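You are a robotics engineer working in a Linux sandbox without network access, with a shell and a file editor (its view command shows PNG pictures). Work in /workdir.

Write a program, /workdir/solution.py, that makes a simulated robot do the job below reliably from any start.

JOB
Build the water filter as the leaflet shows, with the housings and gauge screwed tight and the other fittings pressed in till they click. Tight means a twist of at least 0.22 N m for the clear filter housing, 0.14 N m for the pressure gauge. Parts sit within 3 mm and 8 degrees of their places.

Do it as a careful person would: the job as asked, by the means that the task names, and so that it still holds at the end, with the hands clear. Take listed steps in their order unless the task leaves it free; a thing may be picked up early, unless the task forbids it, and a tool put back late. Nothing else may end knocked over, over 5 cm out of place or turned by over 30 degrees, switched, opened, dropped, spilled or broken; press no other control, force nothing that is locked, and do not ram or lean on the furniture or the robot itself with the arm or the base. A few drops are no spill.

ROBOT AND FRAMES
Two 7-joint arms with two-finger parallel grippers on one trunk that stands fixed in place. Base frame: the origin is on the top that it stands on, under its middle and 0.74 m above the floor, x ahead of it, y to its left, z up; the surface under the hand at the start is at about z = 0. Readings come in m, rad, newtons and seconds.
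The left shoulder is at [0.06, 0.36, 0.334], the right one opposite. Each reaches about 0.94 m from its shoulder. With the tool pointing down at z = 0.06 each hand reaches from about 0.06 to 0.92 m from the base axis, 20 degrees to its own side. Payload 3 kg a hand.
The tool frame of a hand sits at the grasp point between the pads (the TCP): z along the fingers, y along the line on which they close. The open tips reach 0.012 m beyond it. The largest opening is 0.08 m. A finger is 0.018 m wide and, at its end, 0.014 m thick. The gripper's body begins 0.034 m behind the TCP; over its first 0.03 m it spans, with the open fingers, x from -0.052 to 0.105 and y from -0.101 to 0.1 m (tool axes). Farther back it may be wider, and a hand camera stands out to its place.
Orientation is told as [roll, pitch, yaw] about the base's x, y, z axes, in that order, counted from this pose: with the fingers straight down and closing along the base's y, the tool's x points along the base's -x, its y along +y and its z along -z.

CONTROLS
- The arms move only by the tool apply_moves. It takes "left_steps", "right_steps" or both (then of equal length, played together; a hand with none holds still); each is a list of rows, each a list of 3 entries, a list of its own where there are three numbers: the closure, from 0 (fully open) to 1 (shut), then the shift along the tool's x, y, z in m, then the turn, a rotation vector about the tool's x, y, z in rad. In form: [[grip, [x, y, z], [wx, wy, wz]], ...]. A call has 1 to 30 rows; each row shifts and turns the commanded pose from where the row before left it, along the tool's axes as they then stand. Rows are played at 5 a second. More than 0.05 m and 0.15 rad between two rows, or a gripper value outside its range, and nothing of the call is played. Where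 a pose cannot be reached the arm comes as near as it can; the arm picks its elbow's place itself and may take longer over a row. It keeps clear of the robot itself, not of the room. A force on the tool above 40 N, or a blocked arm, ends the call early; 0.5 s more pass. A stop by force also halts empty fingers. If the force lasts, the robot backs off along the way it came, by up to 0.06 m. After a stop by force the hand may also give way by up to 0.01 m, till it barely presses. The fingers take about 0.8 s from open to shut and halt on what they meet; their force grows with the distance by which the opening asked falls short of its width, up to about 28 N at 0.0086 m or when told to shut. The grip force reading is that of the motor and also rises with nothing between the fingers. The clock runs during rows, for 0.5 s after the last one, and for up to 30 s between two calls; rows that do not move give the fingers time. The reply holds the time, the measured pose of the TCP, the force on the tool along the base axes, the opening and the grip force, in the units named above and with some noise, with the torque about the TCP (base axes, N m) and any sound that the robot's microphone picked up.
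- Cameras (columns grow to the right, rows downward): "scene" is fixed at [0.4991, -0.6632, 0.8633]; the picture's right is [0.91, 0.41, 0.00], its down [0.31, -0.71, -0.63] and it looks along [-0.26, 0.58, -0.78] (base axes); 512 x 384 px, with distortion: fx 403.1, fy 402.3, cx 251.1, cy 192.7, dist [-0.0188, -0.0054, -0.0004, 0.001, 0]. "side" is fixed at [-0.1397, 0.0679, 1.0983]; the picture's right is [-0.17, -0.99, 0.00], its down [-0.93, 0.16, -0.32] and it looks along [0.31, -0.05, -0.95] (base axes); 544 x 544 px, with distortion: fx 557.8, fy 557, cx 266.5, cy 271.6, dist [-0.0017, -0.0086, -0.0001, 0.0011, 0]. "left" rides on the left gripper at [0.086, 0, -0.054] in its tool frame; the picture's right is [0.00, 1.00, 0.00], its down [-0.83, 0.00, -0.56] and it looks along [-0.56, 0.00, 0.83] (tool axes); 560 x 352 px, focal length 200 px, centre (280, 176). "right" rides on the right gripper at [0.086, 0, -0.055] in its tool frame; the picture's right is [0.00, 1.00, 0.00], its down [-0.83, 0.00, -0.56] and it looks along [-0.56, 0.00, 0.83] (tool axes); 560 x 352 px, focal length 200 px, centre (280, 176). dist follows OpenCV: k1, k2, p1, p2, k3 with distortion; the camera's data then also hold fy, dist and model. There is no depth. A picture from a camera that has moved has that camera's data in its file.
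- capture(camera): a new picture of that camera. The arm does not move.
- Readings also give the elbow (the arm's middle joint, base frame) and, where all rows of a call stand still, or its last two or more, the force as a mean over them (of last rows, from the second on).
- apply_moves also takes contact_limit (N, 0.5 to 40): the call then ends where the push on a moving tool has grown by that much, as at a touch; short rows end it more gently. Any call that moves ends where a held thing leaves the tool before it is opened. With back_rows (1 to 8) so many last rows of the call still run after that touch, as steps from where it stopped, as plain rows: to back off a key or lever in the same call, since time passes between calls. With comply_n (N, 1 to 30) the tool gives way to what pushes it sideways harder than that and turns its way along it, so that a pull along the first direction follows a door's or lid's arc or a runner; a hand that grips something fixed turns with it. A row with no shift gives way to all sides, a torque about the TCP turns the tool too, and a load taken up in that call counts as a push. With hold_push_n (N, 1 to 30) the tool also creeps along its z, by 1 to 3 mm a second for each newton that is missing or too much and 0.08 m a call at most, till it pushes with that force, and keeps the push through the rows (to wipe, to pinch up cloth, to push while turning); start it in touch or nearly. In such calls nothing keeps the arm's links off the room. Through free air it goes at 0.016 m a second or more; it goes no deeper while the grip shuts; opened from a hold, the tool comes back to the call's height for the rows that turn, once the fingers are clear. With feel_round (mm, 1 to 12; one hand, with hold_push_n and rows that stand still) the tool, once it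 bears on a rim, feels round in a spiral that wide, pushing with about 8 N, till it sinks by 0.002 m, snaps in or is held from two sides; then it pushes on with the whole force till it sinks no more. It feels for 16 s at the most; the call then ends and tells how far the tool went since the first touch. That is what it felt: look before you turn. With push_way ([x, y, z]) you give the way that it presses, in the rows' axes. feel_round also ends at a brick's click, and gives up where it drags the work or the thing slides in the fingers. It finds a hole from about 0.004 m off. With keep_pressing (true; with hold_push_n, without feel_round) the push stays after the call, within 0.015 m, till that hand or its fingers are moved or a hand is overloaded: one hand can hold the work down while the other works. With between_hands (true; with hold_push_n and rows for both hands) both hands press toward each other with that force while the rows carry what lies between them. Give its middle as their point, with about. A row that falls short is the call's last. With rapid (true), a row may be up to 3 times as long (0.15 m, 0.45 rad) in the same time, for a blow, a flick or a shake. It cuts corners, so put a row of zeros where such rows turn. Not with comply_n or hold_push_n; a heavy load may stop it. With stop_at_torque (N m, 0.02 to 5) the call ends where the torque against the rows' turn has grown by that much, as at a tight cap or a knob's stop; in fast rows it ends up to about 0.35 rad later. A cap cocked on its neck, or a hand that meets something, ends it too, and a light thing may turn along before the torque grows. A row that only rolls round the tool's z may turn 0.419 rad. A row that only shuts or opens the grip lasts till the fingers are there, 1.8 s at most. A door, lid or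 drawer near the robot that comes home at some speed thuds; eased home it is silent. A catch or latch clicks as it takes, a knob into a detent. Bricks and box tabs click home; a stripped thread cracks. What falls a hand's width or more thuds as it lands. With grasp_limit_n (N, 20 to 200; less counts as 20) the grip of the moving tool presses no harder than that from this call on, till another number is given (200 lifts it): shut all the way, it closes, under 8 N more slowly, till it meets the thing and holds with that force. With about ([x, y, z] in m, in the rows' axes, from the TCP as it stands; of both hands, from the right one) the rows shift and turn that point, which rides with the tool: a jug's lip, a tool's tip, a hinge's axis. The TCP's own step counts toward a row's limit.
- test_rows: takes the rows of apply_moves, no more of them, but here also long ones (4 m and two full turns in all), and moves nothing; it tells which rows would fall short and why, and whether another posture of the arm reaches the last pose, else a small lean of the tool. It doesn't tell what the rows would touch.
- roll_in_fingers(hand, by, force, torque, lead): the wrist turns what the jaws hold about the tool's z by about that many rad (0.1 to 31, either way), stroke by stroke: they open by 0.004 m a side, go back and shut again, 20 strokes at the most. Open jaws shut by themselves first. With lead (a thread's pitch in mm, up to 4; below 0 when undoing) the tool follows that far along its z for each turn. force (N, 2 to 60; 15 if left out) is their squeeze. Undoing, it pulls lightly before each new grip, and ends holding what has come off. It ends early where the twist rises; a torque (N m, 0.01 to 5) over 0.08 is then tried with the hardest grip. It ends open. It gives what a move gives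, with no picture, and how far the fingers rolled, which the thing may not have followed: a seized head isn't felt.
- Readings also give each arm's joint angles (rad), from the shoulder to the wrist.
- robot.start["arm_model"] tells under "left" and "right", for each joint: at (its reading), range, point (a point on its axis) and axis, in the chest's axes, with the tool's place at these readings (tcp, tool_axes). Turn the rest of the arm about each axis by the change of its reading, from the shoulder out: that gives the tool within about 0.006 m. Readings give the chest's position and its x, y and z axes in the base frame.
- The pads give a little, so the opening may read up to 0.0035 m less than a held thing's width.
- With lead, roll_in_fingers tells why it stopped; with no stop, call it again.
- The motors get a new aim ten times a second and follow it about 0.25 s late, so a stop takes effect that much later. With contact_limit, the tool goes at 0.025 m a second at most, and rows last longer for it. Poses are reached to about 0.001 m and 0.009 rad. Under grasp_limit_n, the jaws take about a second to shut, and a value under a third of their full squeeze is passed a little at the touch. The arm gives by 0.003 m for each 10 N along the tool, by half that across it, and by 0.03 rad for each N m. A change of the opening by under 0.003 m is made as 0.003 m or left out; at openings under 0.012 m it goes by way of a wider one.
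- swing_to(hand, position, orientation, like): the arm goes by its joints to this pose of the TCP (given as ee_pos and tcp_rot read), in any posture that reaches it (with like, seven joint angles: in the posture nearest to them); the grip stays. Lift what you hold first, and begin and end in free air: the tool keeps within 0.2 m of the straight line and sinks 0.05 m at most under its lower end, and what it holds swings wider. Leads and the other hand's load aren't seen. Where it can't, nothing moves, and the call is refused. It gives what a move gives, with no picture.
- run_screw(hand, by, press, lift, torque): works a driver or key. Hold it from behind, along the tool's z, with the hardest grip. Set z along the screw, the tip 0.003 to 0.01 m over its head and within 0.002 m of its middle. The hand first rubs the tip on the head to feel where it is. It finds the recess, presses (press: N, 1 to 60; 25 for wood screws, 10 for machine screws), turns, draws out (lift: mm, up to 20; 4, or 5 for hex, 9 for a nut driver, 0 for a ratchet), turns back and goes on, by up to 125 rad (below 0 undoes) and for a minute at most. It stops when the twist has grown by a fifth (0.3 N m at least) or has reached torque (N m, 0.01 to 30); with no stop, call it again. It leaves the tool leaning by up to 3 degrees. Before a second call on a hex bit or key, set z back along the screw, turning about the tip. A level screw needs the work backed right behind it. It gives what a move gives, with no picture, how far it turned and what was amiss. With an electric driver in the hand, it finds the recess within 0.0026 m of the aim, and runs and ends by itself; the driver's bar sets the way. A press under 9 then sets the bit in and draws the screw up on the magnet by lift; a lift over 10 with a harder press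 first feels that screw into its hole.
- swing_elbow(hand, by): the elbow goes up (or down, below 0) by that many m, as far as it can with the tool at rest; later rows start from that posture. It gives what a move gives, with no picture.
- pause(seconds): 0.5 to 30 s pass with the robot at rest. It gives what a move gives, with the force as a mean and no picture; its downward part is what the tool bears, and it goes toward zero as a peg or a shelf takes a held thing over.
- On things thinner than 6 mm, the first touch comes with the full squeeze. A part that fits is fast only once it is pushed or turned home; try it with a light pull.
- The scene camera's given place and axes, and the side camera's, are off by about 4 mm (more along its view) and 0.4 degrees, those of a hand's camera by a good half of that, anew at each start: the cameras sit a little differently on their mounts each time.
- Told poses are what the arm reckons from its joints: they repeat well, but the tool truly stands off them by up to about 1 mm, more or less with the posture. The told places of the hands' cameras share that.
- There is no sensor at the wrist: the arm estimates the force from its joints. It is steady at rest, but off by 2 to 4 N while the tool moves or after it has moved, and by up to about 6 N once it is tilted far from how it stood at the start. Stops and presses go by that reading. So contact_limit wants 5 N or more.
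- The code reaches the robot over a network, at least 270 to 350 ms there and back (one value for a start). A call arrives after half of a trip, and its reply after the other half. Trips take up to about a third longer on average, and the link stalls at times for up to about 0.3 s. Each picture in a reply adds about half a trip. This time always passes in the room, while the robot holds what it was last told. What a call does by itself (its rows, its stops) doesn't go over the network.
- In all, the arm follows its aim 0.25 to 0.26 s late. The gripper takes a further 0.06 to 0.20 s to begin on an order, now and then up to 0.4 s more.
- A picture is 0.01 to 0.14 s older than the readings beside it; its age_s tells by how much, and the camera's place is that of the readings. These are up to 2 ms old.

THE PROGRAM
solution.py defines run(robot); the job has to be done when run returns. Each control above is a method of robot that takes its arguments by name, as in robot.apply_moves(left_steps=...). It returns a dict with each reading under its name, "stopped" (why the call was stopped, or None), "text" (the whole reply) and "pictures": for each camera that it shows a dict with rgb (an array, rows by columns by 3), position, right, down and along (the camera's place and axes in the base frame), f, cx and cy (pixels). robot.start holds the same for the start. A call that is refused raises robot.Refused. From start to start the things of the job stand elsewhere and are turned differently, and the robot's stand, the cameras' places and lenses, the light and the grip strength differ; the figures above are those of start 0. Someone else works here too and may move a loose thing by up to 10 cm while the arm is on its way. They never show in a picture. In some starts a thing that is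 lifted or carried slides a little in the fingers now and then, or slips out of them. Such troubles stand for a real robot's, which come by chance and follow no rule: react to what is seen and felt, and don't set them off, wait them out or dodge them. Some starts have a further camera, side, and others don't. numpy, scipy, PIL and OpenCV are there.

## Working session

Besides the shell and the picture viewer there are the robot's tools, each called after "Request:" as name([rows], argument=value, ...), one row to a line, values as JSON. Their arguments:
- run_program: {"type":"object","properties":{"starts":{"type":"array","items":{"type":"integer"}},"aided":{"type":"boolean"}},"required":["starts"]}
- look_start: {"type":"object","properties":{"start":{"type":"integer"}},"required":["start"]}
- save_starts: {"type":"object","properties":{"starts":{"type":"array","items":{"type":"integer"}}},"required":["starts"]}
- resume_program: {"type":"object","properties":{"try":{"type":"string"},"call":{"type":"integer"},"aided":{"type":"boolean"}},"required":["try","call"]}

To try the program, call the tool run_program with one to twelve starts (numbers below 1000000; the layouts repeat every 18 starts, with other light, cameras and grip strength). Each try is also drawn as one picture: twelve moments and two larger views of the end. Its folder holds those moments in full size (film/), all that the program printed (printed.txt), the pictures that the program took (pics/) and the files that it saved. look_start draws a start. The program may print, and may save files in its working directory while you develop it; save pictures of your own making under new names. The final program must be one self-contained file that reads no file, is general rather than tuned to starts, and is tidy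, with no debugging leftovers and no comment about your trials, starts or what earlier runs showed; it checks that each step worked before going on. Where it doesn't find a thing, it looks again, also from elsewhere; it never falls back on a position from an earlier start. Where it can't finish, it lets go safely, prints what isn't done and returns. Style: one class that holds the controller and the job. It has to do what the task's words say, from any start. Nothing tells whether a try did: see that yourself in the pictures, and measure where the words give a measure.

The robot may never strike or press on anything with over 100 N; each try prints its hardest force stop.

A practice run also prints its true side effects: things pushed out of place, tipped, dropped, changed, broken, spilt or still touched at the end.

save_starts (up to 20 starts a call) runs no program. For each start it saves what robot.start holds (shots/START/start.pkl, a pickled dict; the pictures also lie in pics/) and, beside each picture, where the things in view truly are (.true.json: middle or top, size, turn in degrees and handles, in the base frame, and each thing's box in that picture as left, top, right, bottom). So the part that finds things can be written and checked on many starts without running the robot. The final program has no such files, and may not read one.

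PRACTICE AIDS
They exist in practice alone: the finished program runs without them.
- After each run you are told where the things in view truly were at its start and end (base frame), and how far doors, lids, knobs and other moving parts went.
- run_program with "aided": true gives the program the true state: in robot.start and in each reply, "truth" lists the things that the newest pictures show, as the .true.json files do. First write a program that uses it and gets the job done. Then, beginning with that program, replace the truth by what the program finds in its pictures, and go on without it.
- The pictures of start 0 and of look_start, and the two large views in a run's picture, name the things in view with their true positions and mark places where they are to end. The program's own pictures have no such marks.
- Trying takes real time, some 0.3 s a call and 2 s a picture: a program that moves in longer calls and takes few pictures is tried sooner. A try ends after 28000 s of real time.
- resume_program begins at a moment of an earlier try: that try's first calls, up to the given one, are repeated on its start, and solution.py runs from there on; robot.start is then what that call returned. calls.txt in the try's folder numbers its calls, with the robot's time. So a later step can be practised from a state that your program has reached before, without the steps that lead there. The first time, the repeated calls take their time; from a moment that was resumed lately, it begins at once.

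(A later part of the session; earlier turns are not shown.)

```bash
cd /workdir; cat src/36_track.py; cat src/20_models.py; cat src/90_dev.py
```

```text
WIDE_SPREADS = (5, 4, 3, 2, 1.5, 1, 1)
RESTING_PLAY = leeway((0.003, 0.003, 0.0003), 0.03)


def refit(kind, pose, views, play, screens=(), spreads=(3, 2.5, 2, 1.5, 1, 1)):
    """The thing as the views show it near a known pose, with a `score` of about 1 if it is there."""
    thing = make_thing(kind, pose, play, screens)
    refine([(view, thing) for view in views], spreads)
    thing.score = (rate_poses(kind, thing.pose[None], views)[0] + thing.fit) / CLEAR_SCORE.get(kind, 1.75)
    return thing


def refit_near(kind, pose, views, play, screens, spreads=(3, 2.5, 2, 1.5, 1, 1)):
    """As refit, but the thing may also have slid along by a centimetre or so, or the spout have swung round."""
    seen = refit(kind, pose, views, play, screens, spreads)
    if seen.score > 0.9:
        return seen
    slides = [shifted(pose, (x * MM, y * MM, 0)) for x, y in itertools.product(range(-12, 13), repeat=2)]
    swings = [seen.pose @ frame(0 * Z, turn((*lean, spin))) for spin in np.linspace(-0.4, 0.4, 33)
              for lean in itertools.product((-0.04, -0.02, 0, 0.02, 0.04), repeat=2) if kind == "spout"]
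    guesses = np.array(slides + swings)
    moved = refit(kind, guesses[rate_poses(kind, guesses, views).argmax()], views, play, screens)
    return moved if moved.score > max(seen.score + 0.15, 0.7) else seen


def pinched_wall(tool):
    """Where the fingers hold a ring, for a pose of the tool in its frame."""
    return np.array([0, math.copysign(26.8, tool[1, 3]), 2]) * MM


def refit_held(kind, grip, view, dice):
    """A held part as its hand's camera shows it. It may have turned between the pads or, more likely, slid.

    It slides the way that was down at some time since it was taken. A ring may sag instead. The spout's
    distance from the camera is hard to see, so a change of that needs more evidence.
    """
    def oddity(poses):
        moves = ((poses @ np.append(local(pose, pivot), 1))[:, :3] - pivot) @ axes
        turns = Rotation.from_matrix(poses[:, :3, :3] @ pose[:3, :3].T).as_rotvec() @ axes * (1, 1, kind not in ROUND)
        aside = moves[:, None] - (moves @ downs[:30].T).clip(0)[..., None] * downs[:30]
        still, slid = (np.log1p((sizes / spreads[:3]) ** 2) @ (depthwise, 1, 1) for sizes in (moves, aside))
        spun = np.log1p((turns / spreads[3:]) ** 2) @ (1, depthwise, 1)
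        return 0.03 * (np.minimum(still, 2.3 + slid.min(1)) + spun)

    def fitted(guess):
        play = leeway(1.6 * spreads[:3], spreads[3:], axes)
        play[:3, 3:] = np.cross(play[3:, 3:].T, carry(guess, SHAPES[kind].middle) - pivot).T
        return refit(kind, guess, [view], play, (), (4, 3, 2.5, 2, 1.5, 1))

    pose, across, depthwise = view.tool @ inverse(grip.first), view.tool[:3, 1], 3 if kind == "spout" else 1
    pivot = carry(pose, pinched_wall(grip.first)) if kind == "ring" else view.tool[:3, 3]
    ahead = unit(np.cross(across, Z))
    axes = np.column_stack([ahead, across, np.cross(ahead, across)])
    spreads = np.array([0.0015, 0.0007, 0.0015, min(grip.wobble, 0.015), grip.wobble, 0.03])
    x, _, z = view.tool[:3, :3] @ grip.down @ axes
    angles = math.atan2(x, -z) * dice.uniform(-1, 2, 400).clip(0, 1)
    downs = np.column_stack([np.sin(angles), 0 * angles, -np.cos(angles)])
    part, fingers = (points @ axes @ downs.T for points in
                     (carry(pose, probes(kind).hull), carry(view.tool, FINGER_POINTS)))
    steps = dice.standard_t(2, (900, 6)) * spreads * (1, 0, 1, 0, 1, kind not in ROUND) * (dice.random((900, 6)) < 0.7)
    steps[:, 2] = steps[:, 2].clip(None, 0.008)
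    if kind == "ring":
        steps[500:, 3:] = dice.uniform(-1, 1, (400, 3)) * (0.9, 0.25, 0.15)
    else:
        steps[500:, :3] += downs * dice.uniform(0.004, np.clip(fingers.max(0) - part.min(0), 0.005, 0.035))[:, None]
    guesses = np.array([shifted(turned(pose, turn(axes @ step[3:]), pivot), axes @ step[:3]) for step in steps])
    merits = rate_poses(kind, guesses, [view]) - oddity(guesses)
    picks = [*np.argsort(-merits[:500])[[0, 3, 10]], *500 + np.argsort(-merits[500:])[[0, 5]]]
    return max(map(fitted, [pose, view.tool @ inverse(grip.pose), *guesses[picks]]),
               key=lambda thing: thing.score - oddity(thing.pose[None])[0])


def refit_ring(seat, views, screens):
    """A ring round its collar as the views show it, once as down on its seat and once as hung up on one side.

    Its `match` tells how well it accounts for all the orange round the collar.
    """
    def fitted(pose, play):
        ring, expected = refit("ring", pose, views, play, screens), []
        line = carry(ring.pose, circle(26.8, 2, 120))
        for view, points in zip(views, zones):
            gaps = project(view, points)[:, None] - project(view, line[in_sight(view, line, screens)])
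            gaps *= local(camera_pose(view), pose[:3, 3])[2] / view.focal / 0.002
            expected += list(np.exp(-np.sum(gaps ** 2, 2)).max(1, initial=0))
        ring.match = orange @ expected / math.sqrt((np.dot(expected, expected) + 1) * (orange @ orange + 5))
        ring.score = ring.match + ring.fit
        return ring

    zone = carry(seat, np.vstack([circle(r, z, 60) for r in range(23, 32, 2) for z in range(1, 22, 4)]))
    zones, middle = [zone[in_sight(view, zone)] for view in views], carry(seat, SHAPES["ring"].middle)
    orange = (TONE_TABLE["orange"] + TONE_TABLE["red"])[np.concatenate(list(map(tones_at, views, zones)))]
    askew = [shifted(turned(seat, turn(0.28 * spin[:, 0]), middle), 0.0085 * Z) for spin in spins(12)]
    return (fitted(seat, leeway((0.001, 0.001, 0.0004), 0.01)),
            max((fitted(pose, leeway(0.001, 0.05)) for pose in askew), key=lambda ring: ring.score))


# ----------------------------------------------------------------- things

def finger_blocks(opening):
    half = opening / 2 / MM
    steps = ((9, 0, 14, -9, 12), (10, 6, 21, -19, -9), (11, 10, 27, -35, -19))
    return [block((-w, side * (half + inner), top), (w, side * (half + outer), tip))
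            for side in (-1, 1) for w, inner, outer, top, tip in steps]


def pad_lines():
    """Edges of the open fingers that their own camera sees."""
    lines = (((8.7, 41.5, 9.83), (8.7, 52.8, 9.83)), ((8.7, 49.28, -5.1), (8.7, 49.28, 7.8)),
             ((8.7, 54.32, -2.5), (8.7, 54.32, 7.8)), ((8.7, 54.32, -3.46), (10.4, 67.05, -26)),
             ((-8, 41.5, -6.6), (-8, 47.8, -6.6)), ((-6, 47.03, -6.6), (6, 47.03, -6.6)))
    return make_shape([rod(*np.multiply(line, (1, side, 1)), 0, rims="") for line in lines for side in (-1, 1)],
                      step=1.5 * MM)


PALM = [block((-19, -102, -60), (19, 102, -34))]
PAD_LINES = pad_lines()
CAMERA_PLACE = np.array([86, 0, -54]) * MM

# The table top reaches this far from the corner of the walls.
TABLE_SIZE = np.array([0.79, 1.37, 0])
DECK = 34
COLLARS = {"cream": (-86, 24), "black": (0, 24), "green": (86, 24)}
PORTS = {"elbow": (-120, -44), "gauge": (-60, -44), "stopper": (0, -44), "knob": (60, -44), "spout": (120, -44)}
# Sockets on the parts boards: x, y, top and bore.
SOCKETS = {"grey board": ((-42, -5, 22, 5), (52, -5, 22, 5)), "blue board": ((0, -80, 21, 5), (45, 92, 29, 6.3))}
# Length and radius of the fittings' stems.
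STEMS = {"elbow": (12, 4.7), "gauge": (11, 4.5), "stopper": (10.5, 4.3), "spout": (18, 5.9)}
FURNITURE = ("base", "leaflet", "grey board", "blue board")
TWO_ENDED = ("ring", *COLLARS)
ROUND = ("housing", "stopper", "knob", "gauge", *TWO_ENDED)


def base_shape():
    rods = []
    for colour, (x, y) in COLLARS.items():
        rods += [rod((x, y, DECK), (x, y, 48.5), 23.9, bore=21.8, rims="S"),
                 rod((x, y, 37), (x, y, 50.7), 22.4, bore=21.8, rims="se"), rod((x, y, 37), (x, y, 56), 6.4),
                 rod((x, y, DECK), (x, y, 36.9), 21.8, colour, rims="")]
    for port, radius, bore, top in (("elbow", 10, 5.1, 47.7), ("gauge", 9, 5.2, 45.5), ("stopper", 9, 4.9, 45.5),
                                    ("knob", 9, 0, 40), ("knob", 3.9, 0, 52.5), ("spout", 11, 6.2, 53.5)):
        rods.append(rod(PORTS[port] + (DECK,), PORTS[port] + (top,), radius, bore=bore, rims="SEe"))
    for z in (3.5, DECK - 3.5):
        rods += pipe([(141.5 * a, 66.5 * b, z) for a, b in ((1, 1), (-1, 1), (-1, -1), (1, -1), (1, 1))], 3.5, None)
    return make_shape(rods, [block((-145, -70, 3.5), (145, 70, DECK - 3.5), "white", edges=False),
                             block((-141.5, -66.5, 0), (141.5, 66.5, DECK), "white", edges=False)], 4 * MM)


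def socket_rods(board):
    return [solid for x, y, top, bore in SOCKETS[board] for solid in
            (rod((x, y, 8), (x, y, top), bore + 3.2, bore=bore, rims="Ee"),
             rod((x, y, 8), (x, y, top - 3), bore - 0.5, "black", rims=""))]


def board_shape(name, colour, rails=()):
    sockets = [rod((x, y, 8), (x, y, top), bore + 3, bore=bore, rims="e") for x, y, top, bore in SOCKETS[name]]
    bars = [block((x - 2, -117.5, 8), (x + 2, -53.5, 15), edges=False) for x in rails]
    return make_shape(sockets, [block((-124.5, -124.5, 0), (124.5, 124.5, 8), colour)] + bars, 6 * MM)


def leaflet_shape():
    front, back = frame((0, -99 * MM, 0), turn(-30 * DEG * X)), frame((0, 96.5 * MM, 0), turn(9.5 * DEG * X))
    return make_shape([], [block((-210.5, 0, 5.5), (210.5, 1, 303), "white", front),
                           block((-200, -1, 0), (200, 0, 265), None, back, edges=False)], 8 * MM)


def spout_shape():
    bend = [(29.8 * (1 - math.cos(a)), 0, 124.1 + 29.8 * math.sin(a)) for a in np.linspace(0, 162 * DEG, 9)]
    tube = pipe([(0, 0, 38)] + bend, 4.55, "steel")
    tube[-1].rims = "E"
    return make_shape(tube + [rod(0, 18, 5.9, "steel", rims="S"), rod(18, 37.5, 9.8, "steel")])


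SHAPES = {
    "base": base_shape(),
    "robot": make_shape([rod(0, 75, 48), rod((0, 0, 75), (-120, 0, 1030), 20)]
                        + [rod((60, y, 0), (60, y, 400), 72) for y in (-360, 360)],
                        [block((-125, -31, 75), (62, 31, 98))]),
    "berth": make_shape([rod((60, y, 40), (60, y, 430), 95) for y in (-360, 360)]),
    "walls": make_shape([], [block((0, -1700, 0), (150, 150, 1500)), block((-1200, 0, 0), (150, 150, 1500))], 1.0),
    "leaflet": leaflet_shape(),
    "grey board": board_shape("grey board", "grey", [x + side for x in (-84, 0, 84) for side in (-14.5, 14.5)]),
    "blue board": board_shape("blue board", "azure"),
    **{f"{board} sockets": make_shape(socket_rods(board), step=2 * MM) for board in SOCKETS},
    "ring": make_shape(pipe([26.8 * level(k * math.pi / 10) + 2 * Z for k in range(21)], 2, "orange"), step=6 * MM),
    "housing": make_shape([rod(0, 11, 27.3, rims="S"), rod(11, 93, 27.3, "clear", rims="E"),
                           rod(93, 111.3, 15.3, "white", rims="E")], step=4 * MM),
    **{colour: make_shape([rod(0.7, 91.3, 20.1, colour, bore=6.8)]) for colour in COLLARS},
    "stopper": make_shape([rod(0, 10.5, 4.3, "red"), rod(10.5, 25, 7.85, "red")], step=1.5 * MM),
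    "knob": make_shape([rod(0, 12, 14.4, "blue", bore=4.5, rims="Ss"), rod(12, 17.5, 14.4, "blue", rims=""),
                        rod(17.5, 19, 14, "blue", rims="E")], step=2 * MM),
    "gauge": make_shape([rod(0, 12, 4.5, rims="S"), rod(12, 20, 6.5, rims=""), rod(20, 33.5, 20, "black"),
                         rod(33.5, 34, 17.8, "white", rims="E")]),
    "elbow": make_shape([rod(0, 12.6, 4.7, "white", rims="S"), rod(12.6, 36.5, 9.05, "white"),
                         rod(36.5, 38.9, 6.5, "white", rims="E"), rod((7, 0, 29), (24, 0, 29), 7.6, "white", rims="E"),
                         rod((24, 0, 29), (28, 0, 29), 6.3, "blue", rims="E")], step=2 * MM),
    "spout": spout_shape(),
}


# ---- development hooks
import pickle as _pk, time as _tm, traceback as _tb, os as _os
np.set_printoptions(suppress=True, linewidth=220, precision=1)
_D = Record(log=None, truth=[], calls=0, replies=None, time=0, depth=0, b=None, t0=_tm.time())
_KNOWN = ('head pan', 'time', 'left_', 'right_', 'chest', 'left joints allow', 'right joints allow', 'stops so far')
def _log(*a):
    _D.log.write(f"{_D.calls:4d} {_D.time:6.1f} " + " ".join(map(str, a)) + "\n"); _D.log.flush()
def _mm(v): return "[" + " ".join(f"{x*1000:.1f}" for x in v) + "]"
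def _true(kind, pose):
    name = {'grey board': 'grey parts', 'blue board': 'blue parts'}.get(kind[:10], kind); kind = kind.replace(' sockets', '')
    mid = carry(pose, SHAPES[kind].middle)
    c = [t for t in _D.truth if name in t['name']]
    if not c: return _mm(mid) + ' tilt%.1f' % (angle_between(pose[:3, 2], Z) / DEG)
    t = min(c, key=lambda t: length(t['centre'] - mid))
    return f"{_mm(mid)} err{_mm(mid - t['centre'])} tilt {angle_between(pose[:3,2],Z)/DEG:.1f}/{t['tilt']}" + (f" yaw {azimuth_of(pose[:3,0])/DEG:.1f}/{t['yaw']}" if kind not in ROUND else '')
class _Rec:
    def __init__(s, robot):
        s._r = robot; s.start = robot.start; s.Refused = robot.Refused
        s._save('start', {}, robot.start)
    def _save(s, name, k, r):
        if _D.replies:
            if isinstance(r, dict): r = {**r, 'pictures': {c: {**p, 'rgb': cv2.imencode('.png', p['rgb'])[1]} for c, p in (r.get('pictures') or {}).items()}}
            _pk.dump((name, k, r), _D.replies); _D.replies.flush()
    def __getattr__(s, name):
        def call(**k):
            _D.calls += 1
            try: r = getattr(s._r, name)(**k)
            except s.Refused as e:
                s._save(name, k, str(e)); _log('REFUSED', name, str(e)[:150], k if name == 'swing_to' else ''); raise
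            s._save(name, k, r)
            if name == 'capture': _D.truth = r.get('truth') or []; _log('  . capture', k['camera']); return r
            _D.time = r['time']; h = k.get('hand') or ('left' if 'left_steps' in k else 'right')
            arm = _D.b.arms[h == 'right']; T = frame(r[h + '_ee_pos'], Rotation.from_euler('xyz', r[h + '_tcp_rot']).as_matrix() @ DOWN)
            extra = [l[:150] for l in r['text'].split('\n') if not l.startswith(_KNOWN)]
            _log('  .', h[0], 'swing' if name == 'swing_to' else len(k[h + '_steps']), {a: b for a, b in k.items() if not isinstance(b, (list, str))} or '', _mm(T[:3, 3]), 'e' + _mm(T[:3, 3] - arm.aim[:3, 3]), _mm(turn_vector(T[:3, :3] @ arm.aim[:3, :3].T)),
                 'F', r[h + '_contact_force'], 'Mz', r[h + '_moment'][2], 'op %.1f' % (r[h + '_opening'] * 1000), 'dq%.2f' % length(np.subtract(r[h + '_joint angles'], k['like'])) if 'like' in k else '', *(['!'] + extra if extra else []))
            return r
        return call
def _wrap(owner, name, before=None, after=None):
    f = owner[name] if isinstance(owner, dict) else getattr(owner, name)
    def g(*a, **k):
        if before: before(*a, **k)
        try: r = f(*a, **k)
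        except Exception as e:
            if not getattr(e, 'told', 0): e.told = 1; _log('HITCH', type(e).__name__, e, '' if type(e) in (RuntimeError, LookupError) else _tb.format_exc())
            raise
        if after: after(r, *a, **k)
        return r
    owner.__setitem__(name, g) if isinstance(owner, dict) else setattr(owner, name, g)
def _st(s): return f"{s.arm.name} {_mm(s.tool[:3,3])} tilt{angle_between(s.tool[:3,2],-Z)/DEG:.0f} op{s.opening*1000:.0f} c{s.cost:.1f}" if hasattr(s, 'tool') else 'held'
import sys as _sys
_G = globals()
_wrap(_G, 'refit', after=lambda t, kind, pose, *a, **k: _sys._getframe(2).f_code.co_name not in ('fitted', '<genexpr>', 'refit_ring') and _log('    fit', _sys._getframe(2 + (_sys._getframe(2).f_code.co_name == 'refit_near')).f_code.co_name, kind, 's%.2f f%.2f' % (t.score, t.fit), 'd' + _mm(middle_of(t) - carry(pose, t.shape.middle)), _true(kind, t.pose)))
_wrap(_G, 'refit_held', before=lambda kind, g, v, *a: _log('    prior', kind, _true(kind, v.tool @ inverse(g.first))), after=lambda t, kind, *a: _log('    held', kind, 's%.2f f%.2f' % (t.score, t.fit), _true(kind, t.pose)))
_wrap(_G, 'refit_ring', after=lambda r, *a: _log('    ringfit down %.2f hung %.2f m%.2f' % (r[0].score, r[1].score, max(r[0].match, r[1].match)), _true('ring', r[0].pose)))
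_wrap(_G, 'search', after=lambda t, kind, *a, **k: _log('  search', kind, t and 's%.2f f%.2f ' % (t.score, t.fit) + _true(kind, t.pose)))
_wrap(_G, 'plan_way', after=lambda w, *a: _log('  way c%.1f' % w.cost, [round(r.tool[2, 3] * 1000) for r in getattr(w, 'rungs', [])]))
_wrap(_G, 'plan_stroke', after=lambda s, sc, kind, p: _log('STROKE', kind, s.cost < 1e9 and _st(s) + ' sweep%.0f' % (s.sweep / DEG)))
_wrap(FilterBuilder, 'choose_move', after=lambda m, *a: _log('MOVE', m.part.kind, _st(m.take), '->', _st(m.put), 'final' * m.put.final, 'w%.0f z%.0f gc%.1f' % (m.put.grip.width * 1000, m.put.grip.pose[2,3] * 1000, m.put.grip.cost), 'cpu%.0f real%.0f' % (_tm.process_time(), _tm.time() - _D.t0)))
_wrap(FilterBuilder, 'advance', after=lambda r, b, step, n: step.done and _log('DONE', step.kind, 'run%.2f' % (step.run / 2 / math.pi) if step.run else ''))
def _peek(b, arm, *names):
    b.robot.capture(camera=arm.name); _log('    TRUE', [(t['name'].split()[-1], _mm(t['centre']), t['yaw'], t['tilt']) for t in _D.truth if any(n in t['name'] for n in names) and length((t['centre'] - b.tool(arm)[:3, 3])[:2]) < (0.2 if 'base' in t['name'] else .07)])
_wrap(FilterBuilder, 'come_to_poke', before=lambda b, s: _log('MOVE poke', _st(s), *([_mm(s.shift), _mm(s.result[:3, 3])] if hasattr(s, 'shift') else [])))
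_wrap(FilterBuilder, 'survey'); _wrap(FilterBuilder, 'park')
_wrap(FilterBuilder, 'turn_on', after=lambda r, b, step, s: r and _log('TWIST %.2f run%.2f' % (r, step.run / 2 / math.pi)))
def run(robot, record=True):
    _D.log = open('log.txt' if record else '/tmp/replay.txt', 'w'); _D.replies = record and open('replies.pkl', 'wb')
    _D.b = FilterBuilder(_Rec(robot))
    if 'DEV_SETUP' in _G: DEV_SETUP(_D.b)
    try: _D.b.run()
    except SystemExit: pass
    finally: _log('END', sum(s.done for s in _D.b.steps), 'cpu%.0f real%.0f' % (_tm.process_time(), _tm.time() - _D.t0))
```

```bash
cd /workdir; wc -l runs/027_start197/calls.txt; cut -c1-170 runs/027_start197/calls.txt | sed -n 300,470p
```

```text
462 runs/027_start197/calls.txt
300 669.4 s apply_moves
301 676.9 s apply_moves
302 680.9 s apply_moves
303 687.8 s apply_moves
304 690.4 s apply_moves
305 698.0 s apply_moves
306 702.2 s apply_moves
307 707.1 s apply_moves
308 710.3 s apply_moves
309 711.8 s apply_moves
310 713.1 s apply_moves
311 726.8 s apply_moves
312 728.0 s apply_moves
313 731.8 s swing_to
314 732.1 s capture
315 733.6 s apply_moves
316 734.0 s capture
317 737.5 s apply_moves
318 739.4 s apply_moves
319 740.9 s apply_moves
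320 742.2 s apply_moves
321 746.6 s swing_to
322 747.0 s capture
323 748.8 s apply_moves
324 749.1 s capture
325 752.1 s apply_moves
326 754.2 s apply_moves
327 755.6 s apply_moves
328 759.1 s swing_to
329 759.5 s capture
330 760.9 s apply_moves
331 761.3 s capture
332 765.0 s apply_moves
333 766.4 s apply_moves
334 767.9 s apply_moves
335 769.1 s apply_moves
336 772.8 s swing_to
337 773.1 s capture
338 775.3 s apply_moves
339 775.7 s capture
340 779.2 s apply_moves
341 782.0 s apply_moves
342 784.1 s apply_moves
343 785.6 s apply_moves
344 787.1 s apply_moves
345 790.0 s swing_to
346 790.3 s capture
347 792.2 s apply_moves
348 792.5 s capture
349 795.5 s apply_moves
350 797.5 s apply_moves
351 799.0 s apply_moves
352 800.5 s apply_moves
353 803.2 s swing_to
354 803.6 s capture
355 805.4 s apply_moves
356 805.7 s capture
357 808.4 s apply_moves
358 810.4 s apply_moves
359 810.9 s capture
360 812.5 s apply_moves
361 813.8 s apply_moves
362 815.0 s swing_to
363 815.4 s capture
364 817.0 s apply_moves
365 817.3 s capture
366 820.8 s apply_moves
367 822.7 s apply_moves
368 825.1 s apply_moves
369 830.3 s apply_moves
370 832.9 s apply_moves
371 838.0 s apply_moves
372 840.4 s apply_moves
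373 845.3 s apply_moves
374 847.8 s apply_moves
375 852.4 s apply_moves
376 854.9 s apply_moves
377 860.0 s apply_moves
378 862.5 s apply_moves
379 867.6 s apply_moves
380 870.1 s apply_moves
381 875.1 s apply_moves
382 877.5 s apply_moves
383 882.4 s apply_moves
384 884.8 s apply_moves
385 890.0 s apply_moves
386 892.5 s apply_moves
387 897.6 s apply_moves
388 900.1 s apply_moves
389 905.2 s apply_moves
390 907.8 s apply_moves
391 913.4 s apply_moves
392 915.9 s apply_moves
393 921.7 s apply_moves
394 924.2 s apply_moves
395 929.1 s apply_moves
396 931.6 s apply_moves
397 936.5 s apply_moves
398 938.9 s apply_moves
399 943.6 s apply_moves
400 946.1 s apply_moves
401 951.1 s apply_moves
402 952.9 s apply_moves
403 955.5 s apply_moves
404 960.5 s apply_moves
405 961.6 s apply_moves
406 963.1 s apply_moves
407 964.4 s apply_moves
408 966.4 s apply_moves
409 967.6 s apply_moves
410 969.9 s swing_to
411 970.3 s capture
412 972.0 s apply_moves
413 972.4 s capture
414 975.4 s apply_moves
415 976.7 s apply_moves
416 978.2 s apply_moves
417 979.6 s apply_moves
418 982.5 s swing_to
419 982.8 s capture
420 984.8 s apply_moves
421 985.1 s capture
422 988.0 s apply_moves
423 989.4 s apply_moves
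424 992.5 s apply_moves
425 994.6 s apply_moves
426 996.3 s apply_moves
427 997.5 s apply_moves
428 999.6 s swing_to
429 1000.0 s capture
430 1001.6 s apply_moves
431 1001.9 s capture
432 1005.2 s apply_moves
433 1006.7 s apply_moves
434 1008.2 s apply_moves
435 1009.7 s apply_moves
436 1011.9 s swing_to
437 1012.3 s capture
438 1013.9 s apply_moves
439 1014.2 s capture
440 1017.2 s apply_moves
441 1020.4 s apply_moves
442 1022.4 s apply_moves
443 1024.1 s apply_moves
444 1027.1 s swing_to
445 1028.6 s apply_moves
446 1030.7 s swing_to
447 1031.1 s capture
448 1032.3 s apply_moves
449 1032.7 s capture
450 1037.6 s apply_moves
451 1039.2 s apply_moves
452 1040.7 s apply_moves
453 1042.2 s apply_moves
454 1044.2 s swing_to
455 1044.6 s capture
456 1046.3 s apply_moves
457 1046.6 s capture
458 1050.2 s apply_moves
459 1053.2 s apply_moves
460 1055.6 s apply_moves
461 1057.0 s apply_moves
462 1060.0 s swing_to
```

```bash
cd /workdir; cat > /tmp/a.py <<'E'
import cv2, glob, numpy as np
fs=[f for f in sorted(glob.glob('/workdir/runs/027_start197/pics/*.png')) if 313<=int(f.split('/')[-1][:3])<=366]
ims=[]
for f in fs[:12]:
    im=cv2.imread(f); cv2.putText(im,f.split('/')[-1],(5,20),0,0.6,(0,0,255),2); ims.append(im)
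while len(ims)%3: ims.append(ims[0]*0)
cv2.imwrite('/tmp/p.png',np.vstack([np.hstack(ims[i:i+3]) for i in range(0,len(ims),3)]))
E
python /tmp/a.py
```

```text
(no output)
```

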